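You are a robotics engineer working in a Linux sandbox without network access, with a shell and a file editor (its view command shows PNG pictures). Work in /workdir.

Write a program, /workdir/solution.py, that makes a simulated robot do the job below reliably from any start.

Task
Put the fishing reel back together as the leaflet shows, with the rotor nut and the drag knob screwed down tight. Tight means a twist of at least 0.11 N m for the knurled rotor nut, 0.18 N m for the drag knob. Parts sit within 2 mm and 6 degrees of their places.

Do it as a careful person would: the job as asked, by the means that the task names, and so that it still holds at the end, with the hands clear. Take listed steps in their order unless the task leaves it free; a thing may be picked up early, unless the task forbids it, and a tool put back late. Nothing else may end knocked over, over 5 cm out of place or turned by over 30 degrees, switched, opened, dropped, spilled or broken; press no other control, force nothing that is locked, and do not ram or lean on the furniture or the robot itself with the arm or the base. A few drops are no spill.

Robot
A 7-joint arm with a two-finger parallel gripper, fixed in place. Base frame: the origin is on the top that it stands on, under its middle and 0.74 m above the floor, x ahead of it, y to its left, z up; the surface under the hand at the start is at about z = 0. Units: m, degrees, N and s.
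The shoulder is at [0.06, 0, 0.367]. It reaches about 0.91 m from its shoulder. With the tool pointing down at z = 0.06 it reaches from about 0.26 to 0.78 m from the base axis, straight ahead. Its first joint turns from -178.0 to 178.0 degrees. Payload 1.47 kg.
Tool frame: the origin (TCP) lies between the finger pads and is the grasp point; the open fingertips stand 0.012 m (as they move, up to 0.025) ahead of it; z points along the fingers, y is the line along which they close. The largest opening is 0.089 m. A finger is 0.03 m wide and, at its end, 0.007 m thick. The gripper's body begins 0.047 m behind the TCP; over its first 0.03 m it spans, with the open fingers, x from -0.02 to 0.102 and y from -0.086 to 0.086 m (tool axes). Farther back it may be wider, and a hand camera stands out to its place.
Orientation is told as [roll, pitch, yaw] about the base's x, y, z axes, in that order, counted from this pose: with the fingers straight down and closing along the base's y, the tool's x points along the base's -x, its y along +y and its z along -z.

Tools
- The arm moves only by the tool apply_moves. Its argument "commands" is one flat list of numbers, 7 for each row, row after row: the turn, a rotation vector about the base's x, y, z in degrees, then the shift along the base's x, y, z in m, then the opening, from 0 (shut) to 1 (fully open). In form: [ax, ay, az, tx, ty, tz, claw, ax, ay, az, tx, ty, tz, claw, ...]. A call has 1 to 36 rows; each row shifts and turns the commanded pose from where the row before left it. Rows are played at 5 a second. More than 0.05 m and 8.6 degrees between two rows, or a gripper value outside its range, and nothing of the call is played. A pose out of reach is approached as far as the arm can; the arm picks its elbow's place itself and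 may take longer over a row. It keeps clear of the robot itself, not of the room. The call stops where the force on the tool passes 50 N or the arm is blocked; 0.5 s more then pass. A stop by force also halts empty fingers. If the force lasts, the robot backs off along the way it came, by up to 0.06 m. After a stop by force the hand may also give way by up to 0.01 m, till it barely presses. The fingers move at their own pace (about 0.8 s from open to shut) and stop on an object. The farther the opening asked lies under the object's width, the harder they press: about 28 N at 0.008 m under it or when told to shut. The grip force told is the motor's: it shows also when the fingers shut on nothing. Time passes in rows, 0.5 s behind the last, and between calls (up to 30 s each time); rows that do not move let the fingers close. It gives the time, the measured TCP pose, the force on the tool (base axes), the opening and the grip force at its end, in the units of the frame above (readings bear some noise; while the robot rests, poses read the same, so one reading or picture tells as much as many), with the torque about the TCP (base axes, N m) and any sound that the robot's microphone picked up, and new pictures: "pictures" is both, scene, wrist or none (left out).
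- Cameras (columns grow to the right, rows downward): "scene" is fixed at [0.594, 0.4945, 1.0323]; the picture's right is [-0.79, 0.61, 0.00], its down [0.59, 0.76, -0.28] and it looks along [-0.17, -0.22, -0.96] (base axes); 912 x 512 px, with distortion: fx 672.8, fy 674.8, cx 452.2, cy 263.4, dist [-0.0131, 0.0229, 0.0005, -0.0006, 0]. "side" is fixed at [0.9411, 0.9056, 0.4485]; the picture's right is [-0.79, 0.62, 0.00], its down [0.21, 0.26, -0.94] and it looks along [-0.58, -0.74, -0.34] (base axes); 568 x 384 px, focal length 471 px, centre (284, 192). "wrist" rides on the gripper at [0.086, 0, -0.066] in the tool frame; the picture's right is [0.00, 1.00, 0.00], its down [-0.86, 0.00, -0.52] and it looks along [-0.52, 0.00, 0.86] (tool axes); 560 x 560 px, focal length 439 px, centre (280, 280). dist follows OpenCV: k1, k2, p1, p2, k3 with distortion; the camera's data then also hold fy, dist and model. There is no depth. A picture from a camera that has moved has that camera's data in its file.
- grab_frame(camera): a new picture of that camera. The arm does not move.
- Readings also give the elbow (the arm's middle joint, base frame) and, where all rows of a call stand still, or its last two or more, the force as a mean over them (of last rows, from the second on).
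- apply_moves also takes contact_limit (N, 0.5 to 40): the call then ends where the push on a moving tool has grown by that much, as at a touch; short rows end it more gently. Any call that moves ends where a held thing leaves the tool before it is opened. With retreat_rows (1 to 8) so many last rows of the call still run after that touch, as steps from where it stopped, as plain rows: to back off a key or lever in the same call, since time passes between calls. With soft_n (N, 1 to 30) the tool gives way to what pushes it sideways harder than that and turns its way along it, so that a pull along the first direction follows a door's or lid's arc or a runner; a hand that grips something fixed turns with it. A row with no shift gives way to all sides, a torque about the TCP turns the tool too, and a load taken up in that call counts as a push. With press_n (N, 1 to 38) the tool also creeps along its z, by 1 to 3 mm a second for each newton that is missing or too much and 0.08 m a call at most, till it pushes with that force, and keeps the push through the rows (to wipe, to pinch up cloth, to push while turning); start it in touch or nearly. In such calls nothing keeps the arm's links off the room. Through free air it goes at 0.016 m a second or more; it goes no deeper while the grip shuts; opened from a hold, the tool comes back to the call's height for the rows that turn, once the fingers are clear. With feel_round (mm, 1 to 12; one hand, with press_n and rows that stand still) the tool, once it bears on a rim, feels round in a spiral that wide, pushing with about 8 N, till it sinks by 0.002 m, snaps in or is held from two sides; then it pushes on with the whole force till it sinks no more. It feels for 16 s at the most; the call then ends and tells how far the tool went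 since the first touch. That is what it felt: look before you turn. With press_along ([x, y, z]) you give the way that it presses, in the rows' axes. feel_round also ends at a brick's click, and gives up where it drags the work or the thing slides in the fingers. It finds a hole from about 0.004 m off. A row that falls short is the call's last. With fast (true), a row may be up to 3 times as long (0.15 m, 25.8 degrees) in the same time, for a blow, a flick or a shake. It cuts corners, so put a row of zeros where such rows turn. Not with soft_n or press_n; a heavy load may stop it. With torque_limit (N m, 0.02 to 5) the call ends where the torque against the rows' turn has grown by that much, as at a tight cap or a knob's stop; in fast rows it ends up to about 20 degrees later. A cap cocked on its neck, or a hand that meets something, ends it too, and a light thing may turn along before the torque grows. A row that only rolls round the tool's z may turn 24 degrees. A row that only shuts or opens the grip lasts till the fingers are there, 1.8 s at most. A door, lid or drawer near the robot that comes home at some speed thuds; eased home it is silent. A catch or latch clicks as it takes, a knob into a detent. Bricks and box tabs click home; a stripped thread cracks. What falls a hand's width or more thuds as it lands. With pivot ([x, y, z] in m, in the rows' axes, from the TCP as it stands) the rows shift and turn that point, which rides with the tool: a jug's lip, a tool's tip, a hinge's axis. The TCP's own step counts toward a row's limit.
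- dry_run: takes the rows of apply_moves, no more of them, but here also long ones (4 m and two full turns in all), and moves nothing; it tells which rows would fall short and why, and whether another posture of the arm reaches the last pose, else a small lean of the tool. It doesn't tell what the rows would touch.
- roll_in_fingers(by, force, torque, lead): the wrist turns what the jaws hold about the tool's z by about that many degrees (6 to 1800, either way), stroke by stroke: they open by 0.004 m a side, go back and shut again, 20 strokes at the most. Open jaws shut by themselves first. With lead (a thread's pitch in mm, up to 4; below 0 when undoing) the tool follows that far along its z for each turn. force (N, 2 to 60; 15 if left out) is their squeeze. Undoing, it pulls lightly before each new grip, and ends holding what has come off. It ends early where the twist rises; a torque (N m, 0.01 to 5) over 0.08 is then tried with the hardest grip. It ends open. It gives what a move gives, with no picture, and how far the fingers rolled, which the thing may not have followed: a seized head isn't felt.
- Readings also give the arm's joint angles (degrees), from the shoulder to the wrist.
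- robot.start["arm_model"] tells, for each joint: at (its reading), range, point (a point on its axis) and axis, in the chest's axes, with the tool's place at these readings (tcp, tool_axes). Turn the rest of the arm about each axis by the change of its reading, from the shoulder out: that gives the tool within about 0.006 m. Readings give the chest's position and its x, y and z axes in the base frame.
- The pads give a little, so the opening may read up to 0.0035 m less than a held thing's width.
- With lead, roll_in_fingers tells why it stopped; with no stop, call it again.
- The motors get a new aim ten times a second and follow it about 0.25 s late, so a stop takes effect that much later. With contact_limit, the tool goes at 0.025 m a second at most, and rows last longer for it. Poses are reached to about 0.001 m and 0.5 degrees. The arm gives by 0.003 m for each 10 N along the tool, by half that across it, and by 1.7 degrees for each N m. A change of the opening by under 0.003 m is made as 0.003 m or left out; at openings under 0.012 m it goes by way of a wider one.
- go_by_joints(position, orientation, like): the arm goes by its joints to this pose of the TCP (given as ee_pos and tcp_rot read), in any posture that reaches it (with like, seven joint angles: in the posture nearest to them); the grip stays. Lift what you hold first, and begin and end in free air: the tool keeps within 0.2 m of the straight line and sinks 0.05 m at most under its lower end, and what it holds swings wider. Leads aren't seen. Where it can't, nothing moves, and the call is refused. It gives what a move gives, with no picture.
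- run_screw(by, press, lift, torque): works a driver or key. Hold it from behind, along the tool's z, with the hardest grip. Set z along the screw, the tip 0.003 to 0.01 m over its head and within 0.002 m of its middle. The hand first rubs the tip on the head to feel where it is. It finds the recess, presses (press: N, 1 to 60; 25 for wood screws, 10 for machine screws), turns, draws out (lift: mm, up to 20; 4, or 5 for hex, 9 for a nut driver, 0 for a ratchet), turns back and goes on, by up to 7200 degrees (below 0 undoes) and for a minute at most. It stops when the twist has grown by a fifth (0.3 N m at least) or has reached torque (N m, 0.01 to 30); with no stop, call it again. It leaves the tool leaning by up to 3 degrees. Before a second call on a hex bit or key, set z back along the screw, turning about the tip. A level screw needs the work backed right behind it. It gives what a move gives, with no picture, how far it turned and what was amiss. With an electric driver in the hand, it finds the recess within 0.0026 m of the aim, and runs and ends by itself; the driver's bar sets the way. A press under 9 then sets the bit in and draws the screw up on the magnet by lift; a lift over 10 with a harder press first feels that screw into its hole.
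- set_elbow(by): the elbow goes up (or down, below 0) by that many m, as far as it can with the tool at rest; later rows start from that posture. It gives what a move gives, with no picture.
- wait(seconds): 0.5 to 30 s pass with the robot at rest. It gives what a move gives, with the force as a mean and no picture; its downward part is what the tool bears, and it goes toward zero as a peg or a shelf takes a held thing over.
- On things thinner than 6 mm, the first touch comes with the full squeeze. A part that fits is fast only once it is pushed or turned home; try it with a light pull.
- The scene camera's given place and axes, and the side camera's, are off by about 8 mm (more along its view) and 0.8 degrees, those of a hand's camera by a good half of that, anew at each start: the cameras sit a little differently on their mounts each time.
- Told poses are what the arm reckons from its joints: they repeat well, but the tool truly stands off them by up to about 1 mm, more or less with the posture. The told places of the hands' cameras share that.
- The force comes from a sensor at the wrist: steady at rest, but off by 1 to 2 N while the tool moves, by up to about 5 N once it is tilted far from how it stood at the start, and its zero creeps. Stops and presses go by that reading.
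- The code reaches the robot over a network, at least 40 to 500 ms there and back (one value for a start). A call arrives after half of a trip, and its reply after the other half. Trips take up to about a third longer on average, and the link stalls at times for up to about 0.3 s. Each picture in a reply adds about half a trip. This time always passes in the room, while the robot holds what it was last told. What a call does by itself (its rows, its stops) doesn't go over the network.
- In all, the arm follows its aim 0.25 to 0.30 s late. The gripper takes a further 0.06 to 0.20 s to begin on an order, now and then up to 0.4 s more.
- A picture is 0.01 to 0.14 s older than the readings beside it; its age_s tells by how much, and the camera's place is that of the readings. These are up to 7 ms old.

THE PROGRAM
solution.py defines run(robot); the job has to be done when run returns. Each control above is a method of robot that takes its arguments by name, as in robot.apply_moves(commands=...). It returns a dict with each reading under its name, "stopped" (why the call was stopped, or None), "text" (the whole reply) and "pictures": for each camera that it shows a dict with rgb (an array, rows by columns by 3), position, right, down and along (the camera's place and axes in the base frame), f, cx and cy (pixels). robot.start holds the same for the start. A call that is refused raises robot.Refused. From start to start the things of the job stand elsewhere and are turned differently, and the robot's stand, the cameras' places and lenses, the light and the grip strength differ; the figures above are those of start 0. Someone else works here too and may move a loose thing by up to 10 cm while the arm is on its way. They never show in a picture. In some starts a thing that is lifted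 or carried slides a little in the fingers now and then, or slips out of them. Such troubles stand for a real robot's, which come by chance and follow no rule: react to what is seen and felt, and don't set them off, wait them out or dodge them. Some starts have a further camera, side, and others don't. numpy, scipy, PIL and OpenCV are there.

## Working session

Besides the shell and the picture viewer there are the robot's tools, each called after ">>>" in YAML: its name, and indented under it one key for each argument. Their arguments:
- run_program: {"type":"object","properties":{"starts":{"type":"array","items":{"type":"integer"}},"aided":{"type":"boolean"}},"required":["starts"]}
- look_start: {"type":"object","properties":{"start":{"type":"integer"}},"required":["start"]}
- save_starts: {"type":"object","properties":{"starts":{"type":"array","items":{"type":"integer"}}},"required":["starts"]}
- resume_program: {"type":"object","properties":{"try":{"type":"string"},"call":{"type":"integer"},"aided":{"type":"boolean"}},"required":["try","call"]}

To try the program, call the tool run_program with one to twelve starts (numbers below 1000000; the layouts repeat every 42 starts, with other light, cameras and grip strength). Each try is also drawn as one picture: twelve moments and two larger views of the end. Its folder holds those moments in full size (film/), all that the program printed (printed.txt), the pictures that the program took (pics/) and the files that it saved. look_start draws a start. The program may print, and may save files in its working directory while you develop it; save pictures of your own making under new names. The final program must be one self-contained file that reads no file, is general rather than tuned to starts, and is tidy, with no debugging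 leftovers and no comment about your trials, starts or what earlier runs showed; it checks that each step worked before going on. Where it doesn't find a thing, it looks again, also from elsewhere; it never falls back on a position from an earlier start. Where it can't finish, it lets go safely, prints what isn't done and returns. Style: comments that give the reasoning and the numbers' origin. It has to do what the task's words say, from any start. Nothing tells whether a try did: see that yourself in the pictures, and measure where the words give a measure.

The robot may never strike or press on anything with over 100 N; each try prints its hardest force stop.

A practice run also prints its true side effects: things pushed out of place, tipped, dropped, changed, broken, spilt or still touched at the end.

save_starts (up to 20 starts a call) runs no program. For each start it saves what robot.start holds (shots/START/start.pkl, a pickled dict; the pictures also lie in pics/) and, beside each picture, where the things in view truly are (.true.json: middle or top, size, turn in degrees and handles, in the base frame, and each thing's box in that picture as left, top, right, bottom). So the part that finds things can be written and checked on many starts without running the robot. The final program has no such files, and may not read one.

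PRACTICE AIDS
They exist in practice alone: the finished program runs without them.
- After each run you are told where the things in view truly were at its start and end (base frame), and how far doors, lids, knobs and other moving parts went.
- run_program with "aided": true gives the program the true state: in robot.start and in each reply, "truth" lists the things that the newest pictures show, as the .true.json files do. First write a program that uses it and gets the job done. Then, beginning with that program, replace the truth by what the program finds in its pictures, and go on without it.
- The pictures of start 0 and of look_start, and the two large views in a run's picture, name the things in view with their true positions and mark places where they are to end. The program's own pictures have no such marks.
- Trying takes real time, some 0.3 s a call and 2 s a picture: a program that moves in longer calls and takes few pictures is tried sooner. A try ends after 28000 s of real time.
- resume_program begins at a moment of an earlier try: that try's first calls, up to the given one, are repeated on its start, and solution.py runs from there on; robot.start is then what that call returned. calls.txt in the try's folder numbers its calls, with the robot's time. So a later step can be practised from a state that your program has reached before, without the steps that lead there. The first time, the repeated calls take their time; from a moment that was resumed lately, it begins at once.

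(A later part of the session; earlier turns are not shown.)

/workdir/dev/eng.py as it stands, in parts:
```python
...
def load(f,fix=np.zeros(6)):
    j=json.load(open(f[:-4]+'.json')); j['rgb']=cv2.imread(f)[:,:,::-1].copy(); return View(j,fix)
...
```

View /workdir/dev/m.png

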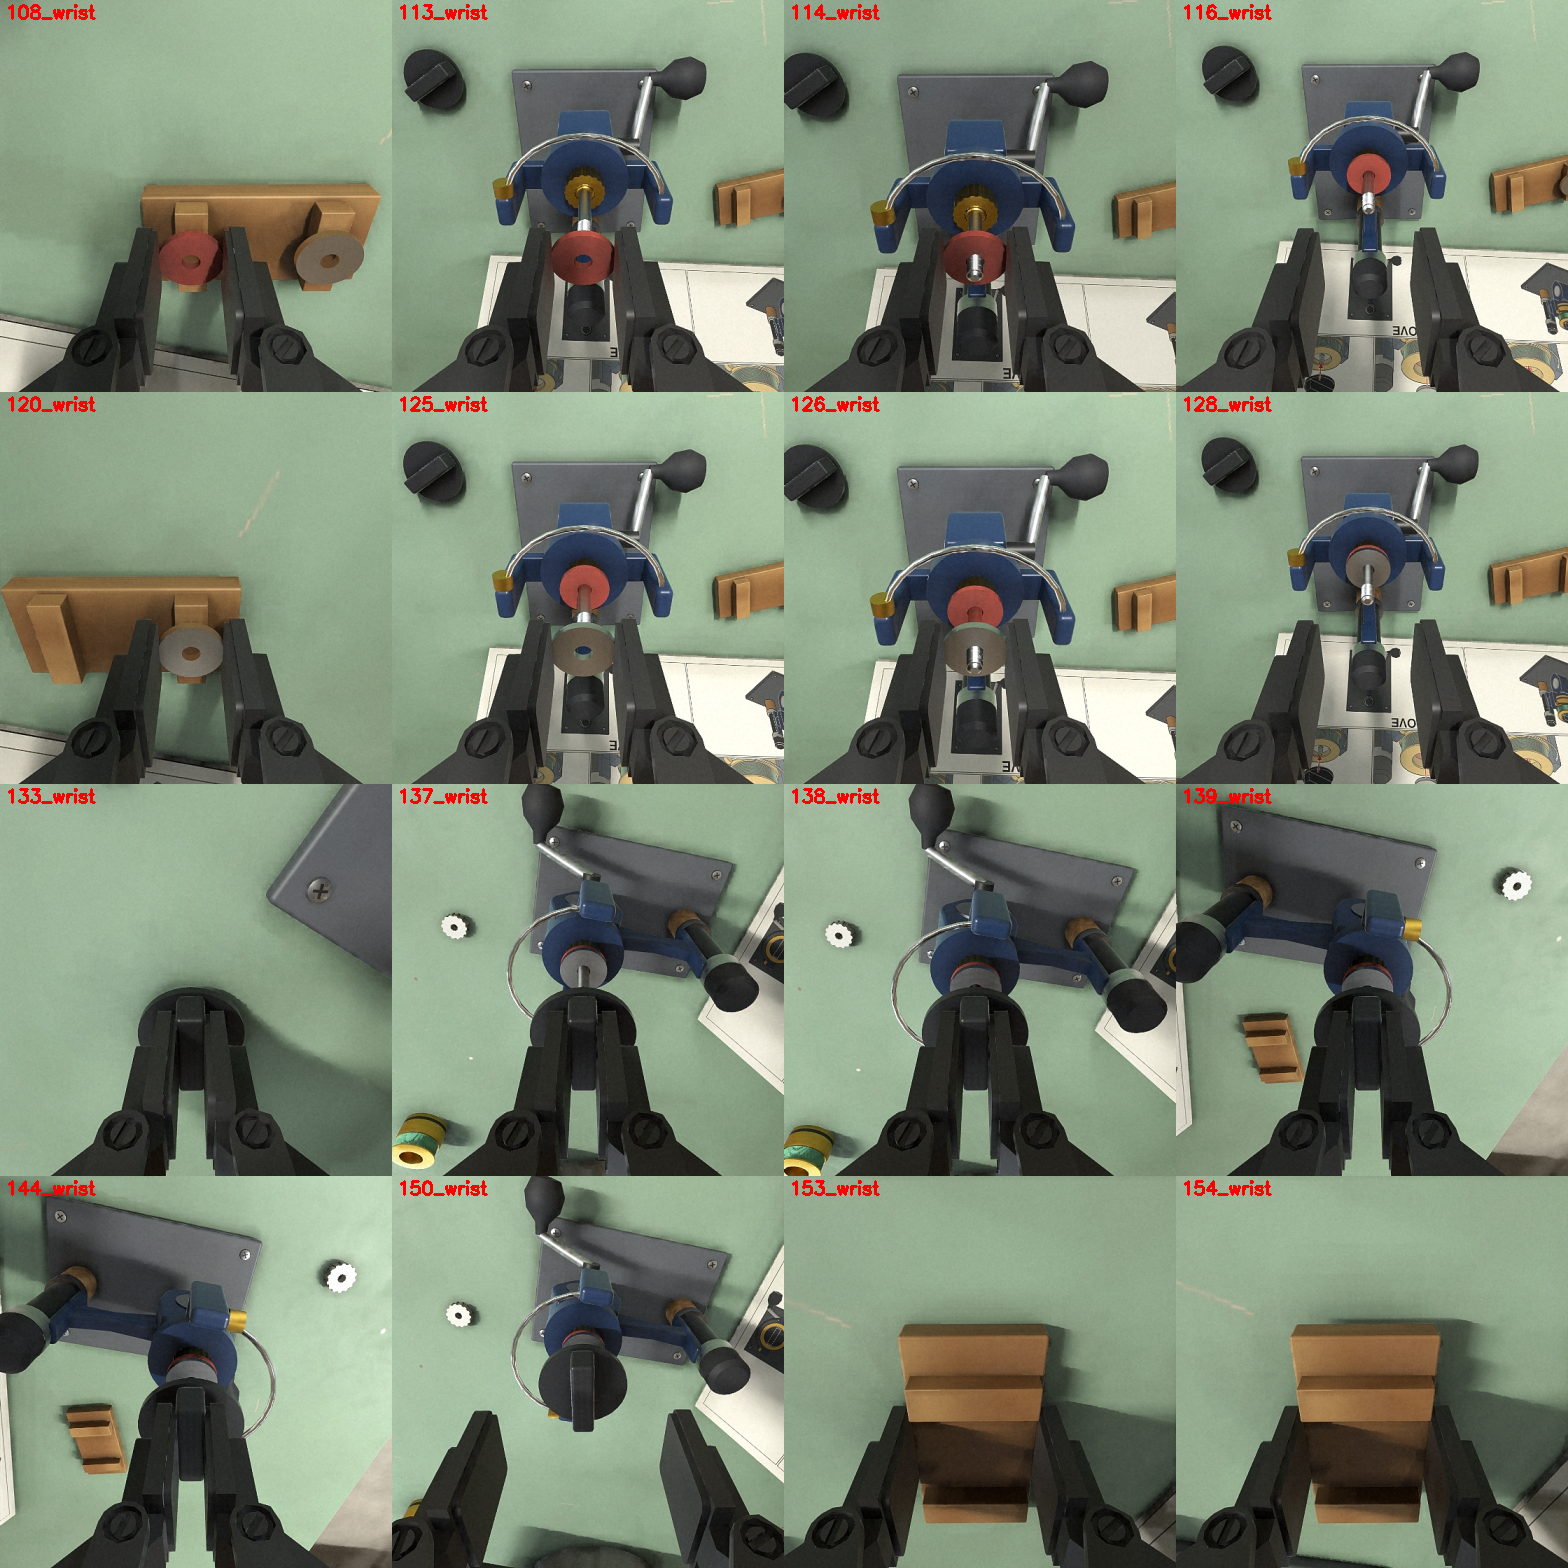

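```bash
cd /workdir; ls; ls dev src runs; cat src/10_geom.py
```

```text
dev
pics
runs
shots
solution.py
src
start0
dev:
base.py
cal.py
e1.py
eng.py
last.sh
m.png
m1.py
m2.png
m2.py
m3.py
m4.py
mont.py
sheet.py
sheet0.png
sheet12.png
sheet24.png
sheet36.png
truth.py

runs:
002_start1
005_start0
006_start0
007_start0
008_start0
009_start0
010_start0
011_start0
012_start0
013_start0

src:
10_geom.py
import cv2
import numpy as np
from scipy import ndimage
from scipy.optimize import least_squares
from scipy.spatial.transform import Rotation

MM = 1e-3
UP = np.array([0.0, 0.0, 1.0])


# ------------------------------------------------------------------ frames

def turn(rotvec):
    """Rotation matrix of a rotation vector in radians."""
    return cv2.Rodrigues(np.asarray(rotvec, float))[0]


def rotvec_of(R):
    return Rotation.from_matrix(R).as_rotvec()


def about_z(degrees):
    return turn(UP * np.radians(degrees))


def wrap(degrees):
    return (degrees + 180.0) % 360.0 - 180.0


def heading(v):
    return float(np.degrees(np.arctan2(v[1], v[0])))


def norm(v):
    return float(np.linalg.norm(v))


class Pose:
    """A frame: its origin p and its axes, the columns of R."""

    def __init__(self, p=(0.0, 0.0, 0.0), R=None):
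        self.p = np.array(p, float)
        self.R = np.eye(3) if R is None else np.array(R, float)

    def __matmul__(self, other):
        return Pose(self.out(other.p), self.R @ other.R)

    def inverse(self):
        return Pose(-self.R.T @ self.p, self.R.T)

    def out(self, local):
        return np.asarray(local) @ self.R.T + self.p

    def into(self, points):
        return (np.asarray(points) - self.p) @ self.R

    def shifted(self, by):
        return Pose(self.p + by, self.R)

    def raised(self, by):
        return self.shifted(UP * by)

    def at_height(self, z):
        return self.raised(z - self.p[2])

    @property
    def yaw(self):
        return heading(self.R[:, 0])

    @property
    def tilt(self):
        """Angle between the frame's z and the vertical, in degrees."""
        return float(np.degrees(np.arccos(np.clip(self.R[2, 2], -1.0, 1.0))))


def upright(p, yaw=0.0):
    return Pose(p, about_z(yaw))


# ------------------------------------------------------------------ solids
# Things are modelled as a few tubes and blocks, given in mm in the thing's
# own frame. One model serves three ends: which colour a ray meets, where the
# edges lie in a picture, and how far the hand stays away.

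def slab(origin, way, low, high):
    """Stretch (t0, t1) of the rays origin + t * way between two parallel planes."""
    way = np.where(np.abs(way) < 1e-9, 1e-9, way)
    a, b = (low - origin) / way, (high - origin) / way
    return np.minimum(a, b), np.maximum(a, b)


class Tube:
    """An upright cylinder, perhaps bored. sharp names its usable edges:
    t(op rim), b(ottom rim), h(ole's mouth), s(ides against the background)."""

    def __init__(self, diameter, z0, z1, colour, sharp='', bore=0.0, at=(0.0, 0.0)):
        self.r, self.bore = diameter * MM / 2, bore * MM / 2
        self.z0, self.z1 = z0 * MM, z1 * MM
        self.at = np.array(at, float) * MM
        self.colour, self.sharp = colour, sharp

    def within(self, eye, ways, radius):
        o, d = eye[:2] - self.at, ways[:, :2]
        a, b = (d * d).sum(1) + 1e-12, d @ o
        square = b * b - a * (o @ o - radius ** 2)
        root = np.sqrt(np.maximum(square, 0.0))
        return np.where(square > 0, (-b - root) / a, np.inf), np.where(square > 0, (-b + root) / a, -np.inf)

    def hit(self, eye, ways):
        """Where each ray first meets the solid (inf where it misses)."""
        t0, t1 = self.within(eye, ways, self.r)
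        z0, z1 = slab(eye[2], ways[:, 2], self.z0, self.z1)
        t0, t1 = np.maximum(t0, z0), np.minimum(t1, z1)
        if self.bore:
            h0, h1 = self.within(eye, ways, self.bore)
            t0 = np.where((t0 >= h0) & (t0 < h1), h1, t0)
        return np.where((t0 < t1) & (t0 > 0), t0, np.inf)

    def edges(self, eye):
        """Points on the usable edges and the edges' directions there."""
        points, ways = [np.zeros((0, 3))], [np.zeros((0, 3))]
        for key, radius, z in (('t', self.r, self.z1), ('b', self.r, self.z0), ('h', self.bore, self.z1)):
            if key in self.sharp:
                a = np.linspace(0, 2 * np.pi, 32 if key == 'h' else 60, endpoint=False)
                points.append(np.c_[self.at + radius * np.c_[np.cos(a), np.sin(a)], np.full(len(a), z)])
                ways.append(np.c_[-np.sin(a), np.cos(a), 0 * a])
        if 's' in self.sharp:
            o = eye[:2] - self.at
            half = np.arccos(min(1.0, self.r / max(norm(o), 1e-9)))
            z = self.z0 + (self.z1 - self.z0) * np.linspace(0.15, 0.85, 10)
            for a in np.arctan2(o[1], o[0]) + np.array([-half, half]):
                points.append(np.c_[np.tile(self.at + self.r * np.array([np.cos(a), np.sin(a)]), (len(z), 1)), z])
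                ways.append(np.tile(UP, (len(z), 1)))
        return np.vstack(points), np.vstack(ways)

    def distance(self, points):
        out = np.linalg.norm(points[:, :2] - self.at, axis=1) - self.r
        over = np.maximum(self.z0 - points[:, 2], points[:, 2] - self.z1)
        return np.hypot(np.maximum(out, 0), np.maximum(over, 0)) + np.minimum(np.maximum(out, over), 0)


class Block:
    """A box along the frame's axes. sharp: t(op edges), b(ottom edges), s(ide edges)."""

    def __init__(self, x, y, z, colour, sharp=''):
        self.low, self.high = np.sort(np.array([x, y, z], float).T * MM, axis=0)
        self.colour, self.sharp = colour, sharp

    def hit(self, eye, ways):
        t0, t1 = slab(eye, ways, self.low, self.high)
        t0, t1 = t0.max(1), t1.min(1)
        return np.where((t0 < t1) & (t0 > 0), t0, np.inf)

    def edges(self, eye):
        (x0, y0, z0), (x1, y1, z1) = self.low, self.high
        ring = [(x0, y0), (x1, y0), (x1, y1), (x0, y1), (x0, y0)]
        lines = [((*a, z), (*b, z)) for key, z in (('t', z1), ('b', z0)) if key in self.sharp
                 for a, b in zip(ring, ring[1:])]
        lines += [((*a, z0), (*a, z1)) for a in ring[:4] if 's' in self.sharp]
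        points, ways = [np.zeros((0, 3))], [np.zeros((0, 3))]
        for a, b in np.array(lines):
            part = np.linspace(0.12, 0.88, 10)[:, None]
            points.append(a + part * (b - a))
            ways.append(np.tile((b - a) / norm(b - a), (len(part), 1)))
        return np.vstack(points), np.vstack(ways)

    def distance(self, points):
        out = np.maximum(self.low - points, points - self.high)
        return np.linalg.norm(np.maximum(out, 0), axis=1) + np.minimum(out.max(1), 0)


def first_hit(things, eye, ways):
    """Ray parameter of the nearest solid among things, a list of (solids, pose), and its colour."""
    nearest, colour = np.full(len(ways), np.inf), np.full(len(ways), None, object)
    for solids, pose in things:
        local_eye, local_ways = pose.into(eye), ways @ pose.R
        for solid in solids:
            t = solid.hit(local_eye, local_ways)
            colour[t < nearest] = solid.colour
            nearest = np.minimum(nearest, t)
    return nearest, colour
```

```bash
cd /workdir; cat dev/eng.py dev/cal.py dev/base.py dev/truth.py dev/last.sh dev/mont.py
```

```text
exec(open('/workdir/src/10_geom.py').read())
import json,glob
class View:
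    def __init__(s, pic, fix=np.zeros(6)):
        s.rgb=pic['rgb']; s.f=np.array([pic['f'],pic.get('fy',pic['f'])]); s.c=np.array([pic['cx'],pic['cy']])-0.5
        s.told=Pose(pic['position'],Rotation.from_matrix(np.array([pic['right'],pic['down'],pic['along']]).T).as_matrix())
        s.cam=s.told@Pose(fix[:3],turn(fix[3:])); s.img=s.rgb.astype(np.float32)
    def project(s,X):
        Y=s.cam.into(X); return Y[...,:2]/Y[...,2:]*s.f+s.c
    def sample(s,uv):
        return cv2.remap(s.img,uv[...,0].astype(np.float32),uv[...,1].astype(np.float32),cv2.INTER_CUBIC,borderMode=cv2.BORDER_REPLICATE)
def load(f,fix=np.zeros(6)):
    j=json.load(open(f[:-4]+'.json')); j['rgb']=cv2.imread(f)[:,:,::-1].copy(); return View(j,fix)
def model_edges(v,solids,pose):
    e=[s.edges(pose.into(v.cam.p)) for s in solids]
    return pose.out(np.vstack([a for a,b in e])), np.vstack([b for a,b in e])@pose.R.T
def visible(v,P,things):
    d=P-v.cam.p; L=np.linalg.norm(d,axis=1); t,_=first_hit(things,v.cam.p,d/L[:,None]); uv=v.project(P)
    return (t>L-0.0008)&(uv>4).all(1)&(uv<np.array(v.rgb.shape[1::-1])-5).all(1)
def search(v,uv,n,reach):
    s=np.arange(-reach-1,reach+1.01,0.5); t=np.c_[-n[:,1],n[:,0]]
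    prof=sum(v.sample(uv[:,None]+s[None,:,None]*n[:,None]+k*t[:,None]) for k in (-1,0,1))/3
    g=np.linalg.norm(prof[:,2:]-prof[:,:-2],axis=2); s=s[1:-1]
    peak=(g[:,1:-1]>=g[:,:-2])&(g[:,1:-1]>g[:,2:])
    i=np.argmax(peak*np.sqrt(g[:,1:-1])*np.exp(-0.5*(s[1:-1]/(0.7*reach))**2),axis=1)+1; r=np.arange(len(i))
    a,b,c=g[r,i-1],g[r,i],g[r,i+1]
    return s[i]+0.5*np.clip(0.5*(a-c)/(a-2*b+c-1e-6),-1,1), b*peak[r,i-1]
def fit_dims(views,build,x0,sig,others=lambda v:[],reaches=(5,3,2,1.5,1.5)):
    names=list(x0); x=np.array([x0[k] for k in names],float); xi=x.copy(); sg=np.array([sig.get(k,3.0) for k in names])
    for reach in reaches:
        solids,pose=build(**dict(zip(names,x))); obs=[]
        for v in views:
            P,T=model_edges(v,solids,pose); ok=visible(v,P,[(solids,pose)]+others(v))
            uv=v.project(P[ok]); t=v.project(P[ok]+1e-4*T[ok])-uv; t/=np.linalg.norm(t,axis=1)[:,None]+1e-12; n=np.c_[t[:,1],-t[:,0]]
            if not ok.any(): continue
            off,g=search(v,uv,n,reach); obs.append((v,ok,uv+off[:,None]*n,n,np.clip((g-4)/12,0,1)))
        def res(x):
            solids,pose=build(**dict(zip(names,x)))
            return np.concatenate([((v.project(model_edges(v,solids,pose)[0][ok])-uv)*n).sum(1)*w for v,ok,uv,n,w in obs]+[(x-xi)/sg*0.3])
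        r=least_squares(res,x,loss='cauchy',f_scale=reach/4,diff_step=None,max_nfev=8); x=r.x
    print({k:round(float(a),2) for k,a in zip(names,x)},'med',np.median(np.abs(r.fun[r.fun!=0])).round(2))
    return build(**dict(zip(names,x)))
def overlay(v,solids,pose,size=90,z=4,others=[],flip=True):
    P,T=model_edges(v,solids,pose); ok=visible(v,P,[(solids,pose)]+others); uv=v.project(P[ok])
    c=((uv.min(0)+uv.max(0))/2).astype(int) if ok.any() else np.array([280,280]); o=c-size
    im=cv2.warpAffine(v.rgb[:,:,::-1],np.array([[z,0,-o[0]*z],[0,z,-o[1]*z]],float),(int(2*size*z),)*2,flags=cv2.INTER_CUBIC)
    im=(255*(im/255.)**0.7).astype(np.uint8)
    for u in (uv-o)*z: cv2.circle(im,tuple((u*16).astype(int)),16,(255,0,255),-1,cv2.LINE_AA,4)
    return im[::-1,::-1] if flip else im
def sheet(ims,nc,f='/workdir/dev/m.png'):
    H=max(i.shape[0] for i in ims); W=max(i.shape[1] for i in ims)
    ims=[cv2.copyMakeBorder(np.ascontiguousarray(i),0,H-i.shape[0],0,W-i.shape[1],0) for i in ims]
    while len(ims)%nc: ims.append(ims[0]*0)
    cv2.imwrite(f,np.vstack([np.hstack(ims[i:i+nc]) for i in range(0,len(ims),nc)]))
import numpy as np, cv2, json, glob, sys
from scipy.optimize import least_squares
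from scipy.spatial.transform import Rotation as Rot
def load(f):
    j=json.load(open(f[:-4]+'.json')); j['rgb']=cv2.imread(f)[:,:,::-1].copy(); return j
def pose(j,c=np.zeros(6)):
    R=Rot.from_matrix(np.array([j['right'],j['down'],j['along']]).T).as_matrix(); p=np.array(j['position'])
    return p+R@c[:3], R@cv2.Rodrigues(c[3:6])[0]
def proj(j,c,X):
    p,R=pose(j,c); Y=(np.atleast_2d(X)-p)@R
    return Y[:,:2]/Y[:,2:]*j['f']+[j['cx']-0.5,j['cy']-0.5]
def rays(j,c,uv):
    p,R=pose(j,c); uv=np.atleast_2d(uv)
    d=np.c_[(uv-[j['cx']-0.5,j['cy']-0.5])/j['f'],np.ones(len(uv))]@R.T
    return p,d/np.linalg.norm(d,axis=1)[:,None]
def tri(js,c,uvs):
    A=np.zeros((3,3));b=np.zeros(3)
    for j,uv in zip(js,uvs):
        p,d=rays(j,c,uv); M=np.eye(3)-np.outer(d[0],d[0]); A+=M;b+=M@p
    return np.linalg.solve(A,b)
def calib(js,verbose=True):
    sift=cv2.SIFT_create(contrastThreshold=0.02,enable_precise_upscale=True); F=[]
    for j in js:
        k,d=sift.detectAndCompute(cv2.cvtColor(j['rgb'],cv2.COLOR_RGB2GRAY),None)
        F.append((np.array([x.pt for x in k]),d))
    pairs=[]
    def epi(a,b,ua,ub,c):
        pa,da=rays(js[a],c,ua); pb,db=rays(js[b],c,ub); t=pb-pa
        n=np.cross(da,db); s=np.sqrt((np.cross(t,da)**2).sum(1)+(np.cross(t,db)**2).sum(1))
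        return n@t/s*js[a]['f']
    for a in range(len(js)):
        for b in range(a):
            if np.linalg.norm(np.subtract(js[a]['position'],js[b]['position']))<0.03: continue
            m=[x for x,y in cv2.BFMatcher().knnMatch(F[a][1],F[b][1],k=2) if x.distance<0.7*y.distance]
            if len(m)<5: continue
            ua=F[a][0][[x.queryIdx for x in m]]; ub=F[b][0][[x.trainIdx for x in m]]
            ok=(np.abs(epi(a,b,ua,ub,np.zeros(6)))<25)&(np.linalg.norm(ua-ub,axis=1)>3)
            if ok.sum()>=5: pairs.append((a,b,ua[ok],ub[ok]))
    res=lambda c: np.concatenate([epi(a,b,ua,ub,c) for a,b,ua,ub in pairs]+[c/np.r_[[0.005]*3,[0.01]*3]*0.3])
    c=np.zeros(6)
    for s in (5,1.5,0.4): 
        r=least_squares(res,c,loss='cauchy',f_scale=s,x_scale=0.001); c=r.x
    if verbose:
        print(len(r.fun),'median',np.median(np.abs(r.fun)),'c mm',(c[:3]*1000).round(2),'deg',np.degrees(c[3:]).round(3))
        print('sd',(np.sqrt(np.diag(np.linalg.inv(r.jac.T@r.jac)))*0.3*np.r_[[1000]*3,[57.3]*3]).round(3))
        if verbose>1:
            for a,b,ua,ub in pairs: e=epi(a,b,ua,ub,c); print(a,b,len(e),np.median(e).round(2),np.median(np.abs(e)).round(2))
    return c
if __name__=='__main__':
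    js=[load(f) for f in sorted(glob.glob(sys.argv[1]+'/pics/*wrist.png'))]
    c=calib(js,1)
import numpy as np, cv2, pickle
from scipy.spatial.transform import Rotation as Rot
R0 = np.diag([-1.0, 1.0, -1.0])
def rot_of(rpy): return Rot.from_euler('xyz', rpy, degrees=True).as_matrix() @ R0
def rpy_of(R): return Rot.from_matrix(R @ R0.T).as_euler('xyz', degrees=True)
class Arm:
    def __init__(s, robot):
        s.r = robot; s.last = robot.start
        s.p = np.array(robot.start['ee_pos'], float); s.R = rot_of(robot.start['tcp_rot']); s.g = 1.0
    def rows(s, p, R, g=None, step=0.04, turn=8.0, p0=None, Rs=None):
        p0 = s.p if p0 is None else p0; Rs = s.R if Rs is None else Rs
        g = s.g if g is None else g
        dp = np.array(p) - p0; rv = Rot.from_matrix(R @ Rs.T).as_rotvec(degrees=True)
        n = max(1, int(np.ceil(max(np.linalg.norm(dp)/step, np.linalg.norm(rv)/turn))))
        return [list(rv/n) + list(dp/n) + [g] for _ in range(n)]
    def go(s, p, R=None, g=None, step=0.04, turn=8.0, pics=None, hold=0, **kw):
        R = s.R if R is None else R
        rows = s.rows(p, R, g, step, turn)
        if g is not None: s.g = g
        rows += [[0]*6+[s.g]]*hold
        for i in range(0, len(rows), 36):
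            k = dict(kw)
            if pics and i+36 >= len(rows): k['pictures'] = pics
            s.last = s.r.apply_moves(commands=[float(x) for r in rows[i:i+36] for x in r], **k)
            if s.last['stopped']: print('STOP', s.last['stopped']); break
        s.p = np.array(p, float); s.R = R
        e = np.array(s.last['ee_pos']) - s.p
        if s.last['stopped'] or np.linalg.norm(e) > 0.003:
            print('off', e.round(4), s.last['text']); s.p = np.array(s.last['ee_pos']); s.R = rot_of(s.last['tcp_rot'])
        return s.last
CAM = np.array([0.086, 0, -0.066]); AL = np.array([-0.517, 0, 0.856])
def look_pose(target, dist, rpy):
    R = rot_of(rpy)
    return np.array(target) - R @ (CAM + AL*dist), R
class Kin:
    def __init__(s, start):
        m = start['arm_model']; s.q0 = np.array(m['at']); s.lim = np.array(m['range'])
        s.pt = np.array(m['point']) + np.array([0,0,0.367]); s.ax = np.array(m['axis']); s.ax /= np.linalg.norm(s.ax,axis=1)[:,None]
        s.tcp = np.array(m['tcp']) + np.array([0,0,0.367]); s.R = Rot.from_matrix(np.array(m['tool_axes']).T).as_matrix()
    def fk(s, q):
        R = np.eye(3); t = np.zeros(3); P=[]; A=[]
        for i in range(7):
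            P.append(R@s.pt[i]+t); A.append(R@s.ax[i])
            Ri = cv2.Rodrigues(s.ax[i]*np.radians(q[i]-s.q0[i]))[0]
            t = t + R@(s.pt[i]-Ri@s.pt[i]); R = R@Ri
        return R@s.tcp+t, R@s.R, np.array(P), np.array(A)
    def ik(s, p, R, q=None):
        if q is None:
            az = np.degrees(np.arctan2(p[1], p[0]-0.06)); yaw = rpy_of(R)[2]
            q = np.array([az,0,0,90,0,90,(az-yaw+360)%360-180.])
        q = np.array(q,float)
        W = np.array([1,1,0.3,1,1,1,1.])
        for it in range(100):
            pp,RR,P,A = s.fk(q)
            e = np.r_[p-pp, 0.3*Rot.from_matrix(R@RR.T).as_rotvec()]
            if np.linalg.norm(e)<1e-5: break
            J = np.vstack([np.cross(A,pp-P).T, 0.3*A.T])*W
            d = np.degrees(W*(J.T@np.linalg.solve(J@J.T+1e-4*np.eye(6),e)))
            d *= min(1, 15/np.abs(d).max())
            q = np.clip(q+d, s.lim[:,0], s.lim[:,1])
        return q, np.linalg.norm(e)
def jgo(a, k, p, R):
    q,e = k.ik(np.array(p),R)
    try:
        a.last = a.r.go_by_joints(position=[float(x) for x in p], orientation=[float(x) for x in rpy_of(R)], like=[float(x) for x in q])
    except a.r.Refused as ex:
        print('REFUSED', p, rpy_of(R), q.round(), e, ex); return False
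    print('jgo', q.round(), round(e,4), a.last['joint angles'], a.last['time_s'], (np.array(a.last['ee_pos'])-p).round(4), a.last['stopped'])
    a.p = np.array(p,float); a.R = R
    return True
def cam_pose(target, dist, az, el):
    # camera looks toward azimuth az, el degrees below level
    R = rot_of([0, -(59-el), az])
    return np.array(target) - R @ (CAM + AL*dist), R
def tip(w): 
    c=(0.035465-(0.0889-w)/2)/0.055; return 0.012+0.055*np.sqrt(1-c*c)-0.042039
def show(tag,r,a=None):
    t=[l for l in r['text'].split('\n') if l.split(':')[0] not in ('time_s','ee_pos','tcp_rot','force','torque','gripper_width','gripper_force','joint angles','elbow','chest position','chest axes')]
    print(tag,r['time_s'],r['ee_pos'],r['tcp_rot'],'F',r['force'],'T',r['torque'],'w',r['gripper_width'],r['gripper_force'],(r['stopped'] or '')[:70],[l[:200] for l in t if not l.startswith(('joints allow','stopped in'))])
def sync(a):
    a.p=np.array(a.last['ee_pos']); a.R=rot_of(a.last['tcp_rot'])
def grip(a,w,hold=4,pics=None):
    a.g=w/0.0889
    a.last=a.r.apply_moves(commands=[0,0,0,0,0,0,a.g]*hold,**({'pictures':pics} if pics else {})); show('grip',a.last)
def rel(a,d,n=1,hold=0,rot=(0,0,0),tag='rel',**kw):
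    a.last=a.r.apply_moves(commands=[float(x) for x in list(np.array(rot)/n)+list(np.array(d)/n)+[a.g]]*n+[0,0,0,0,0,0,a.g]*hold,**kw); show(tag,a.last); sync(a)
def exact(a,p,R=None,n=2,pics=None):
    R=a.R if R is None else R
    a.go(p,R,hold=1)
    for i in range(n):
        sync(a); e=np.array(p)-a.p; er=Rot.from_matrix(R@a.R.T).as_rotvec(degrees=True)
        print('  err',(e*1000).round(1),er.round(2))
        a.go(p,R,hold=1,pics=pics if i==n-1 else None)
    sync(a); print('  err',((np.array(p)-a.p)*1000).round(1),Rot.from_matrix(R@a.R.T).as_rotvec(degrees=True).round(2))
S=np.array([0.48735,0.18355,0])
def rel(a,d,n=1,hold=0,rot=(0,0,0),tag='rel',**kw):
    a.last=a.r.apply_moves(commands=[float(x) for x in list(np.array(rot)/n)+list(np.array(d)/n)+[a.g]]*n+[0,0,0,0,0,0,a.g]*hold,**kw); show(tag,a.last)
    d=np.array(d,float)
    if (a.last['stopped'] or 'press_n' in kw):
        a.p=np.array([a.p[0],a.p[1],a.last['ee_pos'][2]]); a.R=rot_of([0,0,a.last['tcp_rot'][2]]) if rot[2] else a.R
    else: a.p=a.p+d; a.R=Rot.from_rotvec(rot,degrees=True).as_matrix()@a.R
def tr(r,n): print([ (t['centre'],t['yaw'],t['tilt'],t['foot_top_z']) for t in r.get('truth',[]) if n in t['name']])
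import json,pickle,numpy as np
def truth(s):
    t={}
    for ss in (s, s+42, s-42):
      for c in ('scene','wrist','side'):
        try:
            for x in json.load(open(f'/workdir/shots/{ss}/pics/000_{c}.true.json'))['things']: t.setdefault(x['name'],x)
        except Exception as e: pass
    return t
if __name__=='__main__':
  for s in range(42):
    t=truth(s)
    o=[]
    for n,x in t.items():
        if n in('leaflet','washer rest'): continue
        c=np.array(x['centre'][:2])-[0.06,0]; r=np.linalg.norm(c); az=np.degrees(np.arctan2(c[1],c[0]))
        if r>0.68 or r<0.25: o.append(f"{n[:9]} r={r:.3f} az={az:.0f} rel={(x['yaw']-az+90)%180-90:.0f}")
    print(s,len(t),o)
  print({(n,tuple(x['size'])) for s in range(42) for n,x in truth(s).items()})
cd /workdir; d=$(ls -d runs/* | tail -1); echo $d; cat $d/printed.txt | cut -c1-${1:-400}; tail -1 $d/calls.txt; python3 dev/mont.py dev/m.png 4 0.7 $(ls $d/pics/*wrist.png | tail -n +2)
import cv2, numpy as np, sys
out=sys.argv[1]; nc=int(sys.argv[2]); sc=float(sys.argv[3]); fs=sys.argv[4:]
ims=[]
for f in fs:
    im=cv2.imread(f); im=cv2.resize(im,None,fx=sc,fy=sc,interpolation=cv2.INTER_AREA if sc<1 else cv2.INTER_CUBIC)
    cv2.putText(im,f.split('/')[-1][:-4],(5,18),0,0.6,(0,0,255),2); ims.append(im)
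H=max(i.shape[0] for i in ims); W=max(i.shape[1] for i in ims)
ims=[cv2.copyMakeBorder(i,0,H-i.shape[0],0,W-i.shape[1],0) for i in ims]
while len(ims)%nc: ims.append(np.zeros_like(ims[0]))
cv2.imwrite(out,np.vstack([np.hstack(ims[i:i+nc]) for i in range(0,len(ims),nc)]))
```

View /workdir/start0/pics/000_scene.png

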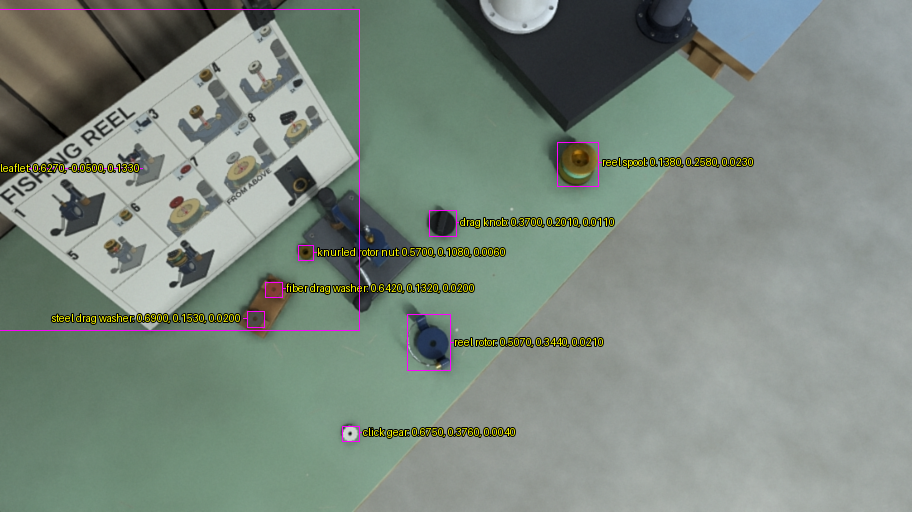

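```bash
cd /workdir; cat dev/e1.py; ls runs/012_start0 runs/012_start0/pics runs/007_start0/pics | head -120; cat shots/0/pics/000_scene.true.json | head -c 3000; python3 -c "
import pickle
s=pickle.load(open('shots/0/start.pkl','rb'));print(s.keys());print({k:v for k,v in s['pictures']['scene'].items() if k!='rgb'}); print(s['arm_model'])"
```

```text
def run(robot):
    a = Arm(robot); k = Kin(robot.start); 
    def pick(P,yaw,z,w0,w1):
        R=rot_of([0,0,yaw]); P=np.array([P[0],P[1],0]); grip(a,w0)
        jgo(a,k,P+[0,0,0.14],R)
        a.go(P+[0,0,z],hold=2); show('down',a.last)
        grip(a,w1,pics='wrist')
        a.go(P+[0,0,0.14],hold=1)
    def put(z0,dz,w,name,yaw=-80.95):
        a.go([a.p[0],a.p[1],z0+0.02]); a.go(S+[0,0,z0+0.02],rot_of([0,0,yaw]))
        a.go(S+[0,0,z0],hold=2,pics='wrist'); show('over',a.last)
        rel(a,[0,0,-dz],n=int(dz/0.002),contact_limit=4,pictures='wrist'); tr(a.last,name)
        if w: grip(a,w); a.go(S+[0,0,0.21],hold=2,pics='wrist'); tr(a.last,name)
    C=np.array([0.66601,0.14186]); u=np.array([np.cos(np.radians(-155.95)),np.sin(np.radians(-155.95))])
    pick(C+0.026*u,-65.95,0.0425,0.035,0.015); put(0.187,0.02,0.034,'fiber')
    pick(C-0.026*u,-65.95,0.0425,0.035,0.015); put(0.187,0.02,0.034,'steel')
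    pick([0.37033,0.20107],220.2,0.037,0.025,0.0); put(0.2,0.04,0,'knob',yaw=200)
    for s in range(2):
        rel(a,[0,0,0],n=36,rot=[0,0,-180],torque_limit=0.1,pictures='wrist'); tr(a.last,'knob')
        grip(a,0.05); rel(a,[0,0,0],n=8,rot=[0,0,180]); grip(a,0.0)
    grip(a,0.06); a.go(S+[0,0,0.21],hold=2,pics='wrist'); tr(a.last,'knob')
    R=rot_of([0,0,-155.95]); P=np.r_[C,0]
    jgo(a,k,P+[0,0,0.14],R); a.go(P+[0,0,0.026],hold=2); grip(a,0.03,pics='wrist')
    rel(a,[0,0,0.01],n=10,hold=3,contact_limit=10,pictures='wrist'); tr(a.last,'rest')
    rel(a,[0,0,-0.01],n=10,hold=3,contact_limit=5); grip(a,0.06); a.go(P+[0,0,0.14])
runs/007_start0/pics:
000_scene.json
000_scene.png
000_side.json
000_side.png
000_wrist.json
000_wrist.png
003_wrist.json
003_wrist.png
007_wrist.json
007_wrist.png
011_wrist.json
011_wrist.png
015_wrist.json
015_wrist.png
019_wrist.json
019_wrist.png
023_wrist.json
023_wrist.png
027_wrist.json
027_wrist.png
031_wrist.json
031_wrist.png
035_wrist.json
035_wrist.png
039_wrist.json
039_wrist.png
043_wrist.json
043_wrist.png
046_wrist.json
046_wrist.png
051_wrist.json
051_wrist.png
055_wrist.json
055_wrist.png
059_wrist.json
059_wrist.png
063_wrist.json
063_wrist.png
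067_wrist.json
067_wrist.png
071_wrist.json
071_wrist.png
075_wrist.json
075_wrist.png
080_wrist.json
080_wrist.png
083_wrist.json
083_wrist.png
087_wrist.json
087_wrist.png
091_wrist.json
091_wrist.png
096_wrist.json
096_wrist.png
097_side.json
097_side.png
099_wrist.json
099_wrist.png
101_side.json
101_side.png
103_wrist.json
103_wrist.png
104_side.json
104_side.png
105_wrist.json
105_wrist.png
107_wrist.json
107_wrist.png
108_wrist.json
108_wrist.png
109_wrist.json
109_wrist.png

runs/012_start0:
calls.txt
film
film.png
pics
printed.txt
solution.py

runs/012_start0/pics:
077_wrist.json
077_wrist.png
083_wrist.json
083_wrist.png
087_wrist.json
087_wrist.png
088_wrist.json
088_wrist.png
090_wrist.json
090_wrist.png
095_wrist.json
095_wrist.png
098_wrist.json
098_wrist.png
099_wrist.json
099_wrist.png
102_wrist.json
102_wrist.png
{"time_s": 0.0, "things": [{"name": "reel rotor", "centre": [0.507, 0.344, 0.021], "size": [0.082, 0.062, 0.043], "yaw": 81.0, "tilt": 0, "foot_top_z": [0.0, 0.043], "box": [407, 314, 450, 370]}, {"name": "click gear", "centre": [0.675, 0.376, 0.004], "size": [0.022, 0.022, 0.008], "yaw": 101.0, "tilt": 0, "foot_top_z": [0.0, 0.008], "box": [342, 426, 359, 441]}, {"name": "reel spool", "centre": [0.138, 0.258, 0.023], "size": [0.058, 0.058, 0.045], "yaw": -60.0, "tilt": 0, "foot_top_z": [0.0, 0.045], "box": [557, 142, 598, 186]}, {"name": "fiber drag washer", "centre": [0.642, 0.132, 0.02], "size": [0.025, 0.025, 0.003], "yaw": -156.0, "tilt": 0, "foot_top_z": [0.018, 0.021], "box": [265, 282, 282, 297]}, {"name": "steel drag washer", "centre": [0.69, 0.153, 0.02], "size": [0.025, 0.025, 0.003], "yaw": -156.0, "tilt": 0, "foot_top_z": [0.018, 0.021], "box": [247, 311, 264, 327]}, {"name": "knurled rotor nut", "centre": [0.57, 0.108, 0.006], "size":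 [0.021, 0.021, 0.011], "yaw": -123.0, "tilt": 0, "foot_top_z": [0.0, 0.011], "box": [298, 245, 313, 260]}, {"name": "drag knob", "centre": [0.37, 0.201, 0.011], "size": [0.042, 0.042, 0.022], "yaw": 40.0, "tilt": 0, "foot_top_z": [0.0, 0.022], "box": [429, 210, 456, 236]}, {"name": "leaflet", "centre": [0.627, -0.05, 0.133], "size": [0.42, 0.193, 0.265], "yaw": -175.0, "tilt": 0, "foot_top_z": [0.0, 0.265], "box": [-17, 9, 359, 330]}]}dict_keys(['stopped', 'text', 'time_s', 'ee_pos', 'tcp_rot', 'force', 'torque', 'gripper_width', 'gripper_force', 'joint angles', 'elbow', 'chest position', 'chest axes', 'pictures', 'arm_model'])
{'position': array([0.594 , 0.4945, 1.0323]), 'right': array([-0.7924,  0.6101,  0.    ]), 'down': array([ 0.5862,  0.7614, -0.2767]), 'along': array([-0.1688, -0.2193, -0.9609]), 'f': 672.8, 'cx': 452.2, 'cy': 263.4, 'fy': 674.8, 'dist': array([-0.0131,  0.0229,  0.0005, -0.0006,  0.    ]), 'model': 'radial', 'age_s': 0.092}
{'at': [-98.25, -50.45, 65.1, 123.4, 44.56, 85.46, 131.15], 'range': [[-175.0, 175.0], [-116.0, 118.0], [-175.0, 175.0], [-3.0, 181.0], [-175.0, 175.0], [-95.0, 178.0], [-175.0, 175.0]], 'point': [[0.06, 0.0, 0.0], [0.06, 0.0, 0.0], [0.0924, 0.2236, 0.1866], [0.1375, 0.2028, 0.2036], [0.4061, -0.0216, 0.2315], [0.4061, -0.0216, 0.2315], [0.4562, -0.0788, 0.1344]], 'axis': [[0.0, 0.0, 1.0], [0.9896, -0.1436, 0.0], [0.1107, 0.7631, 0.6367], [0.4996, 0.5111, -0.6994], [0.6563, -0.7503, -0.0795], [0.7527, 0.6584, 0.0001], [-0.0001, 0.0003, -1.0]], 'slides': [False, False, False, False, False, False, False], 'tcp': [0.4562, -0.0788, -0.0154], 'tool_axes': [[-1.0, -0.0004, 0.0001], [-0.0004, 1.0, 0.0003], [-0.0001, 0.0003, -1.0]]}
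```

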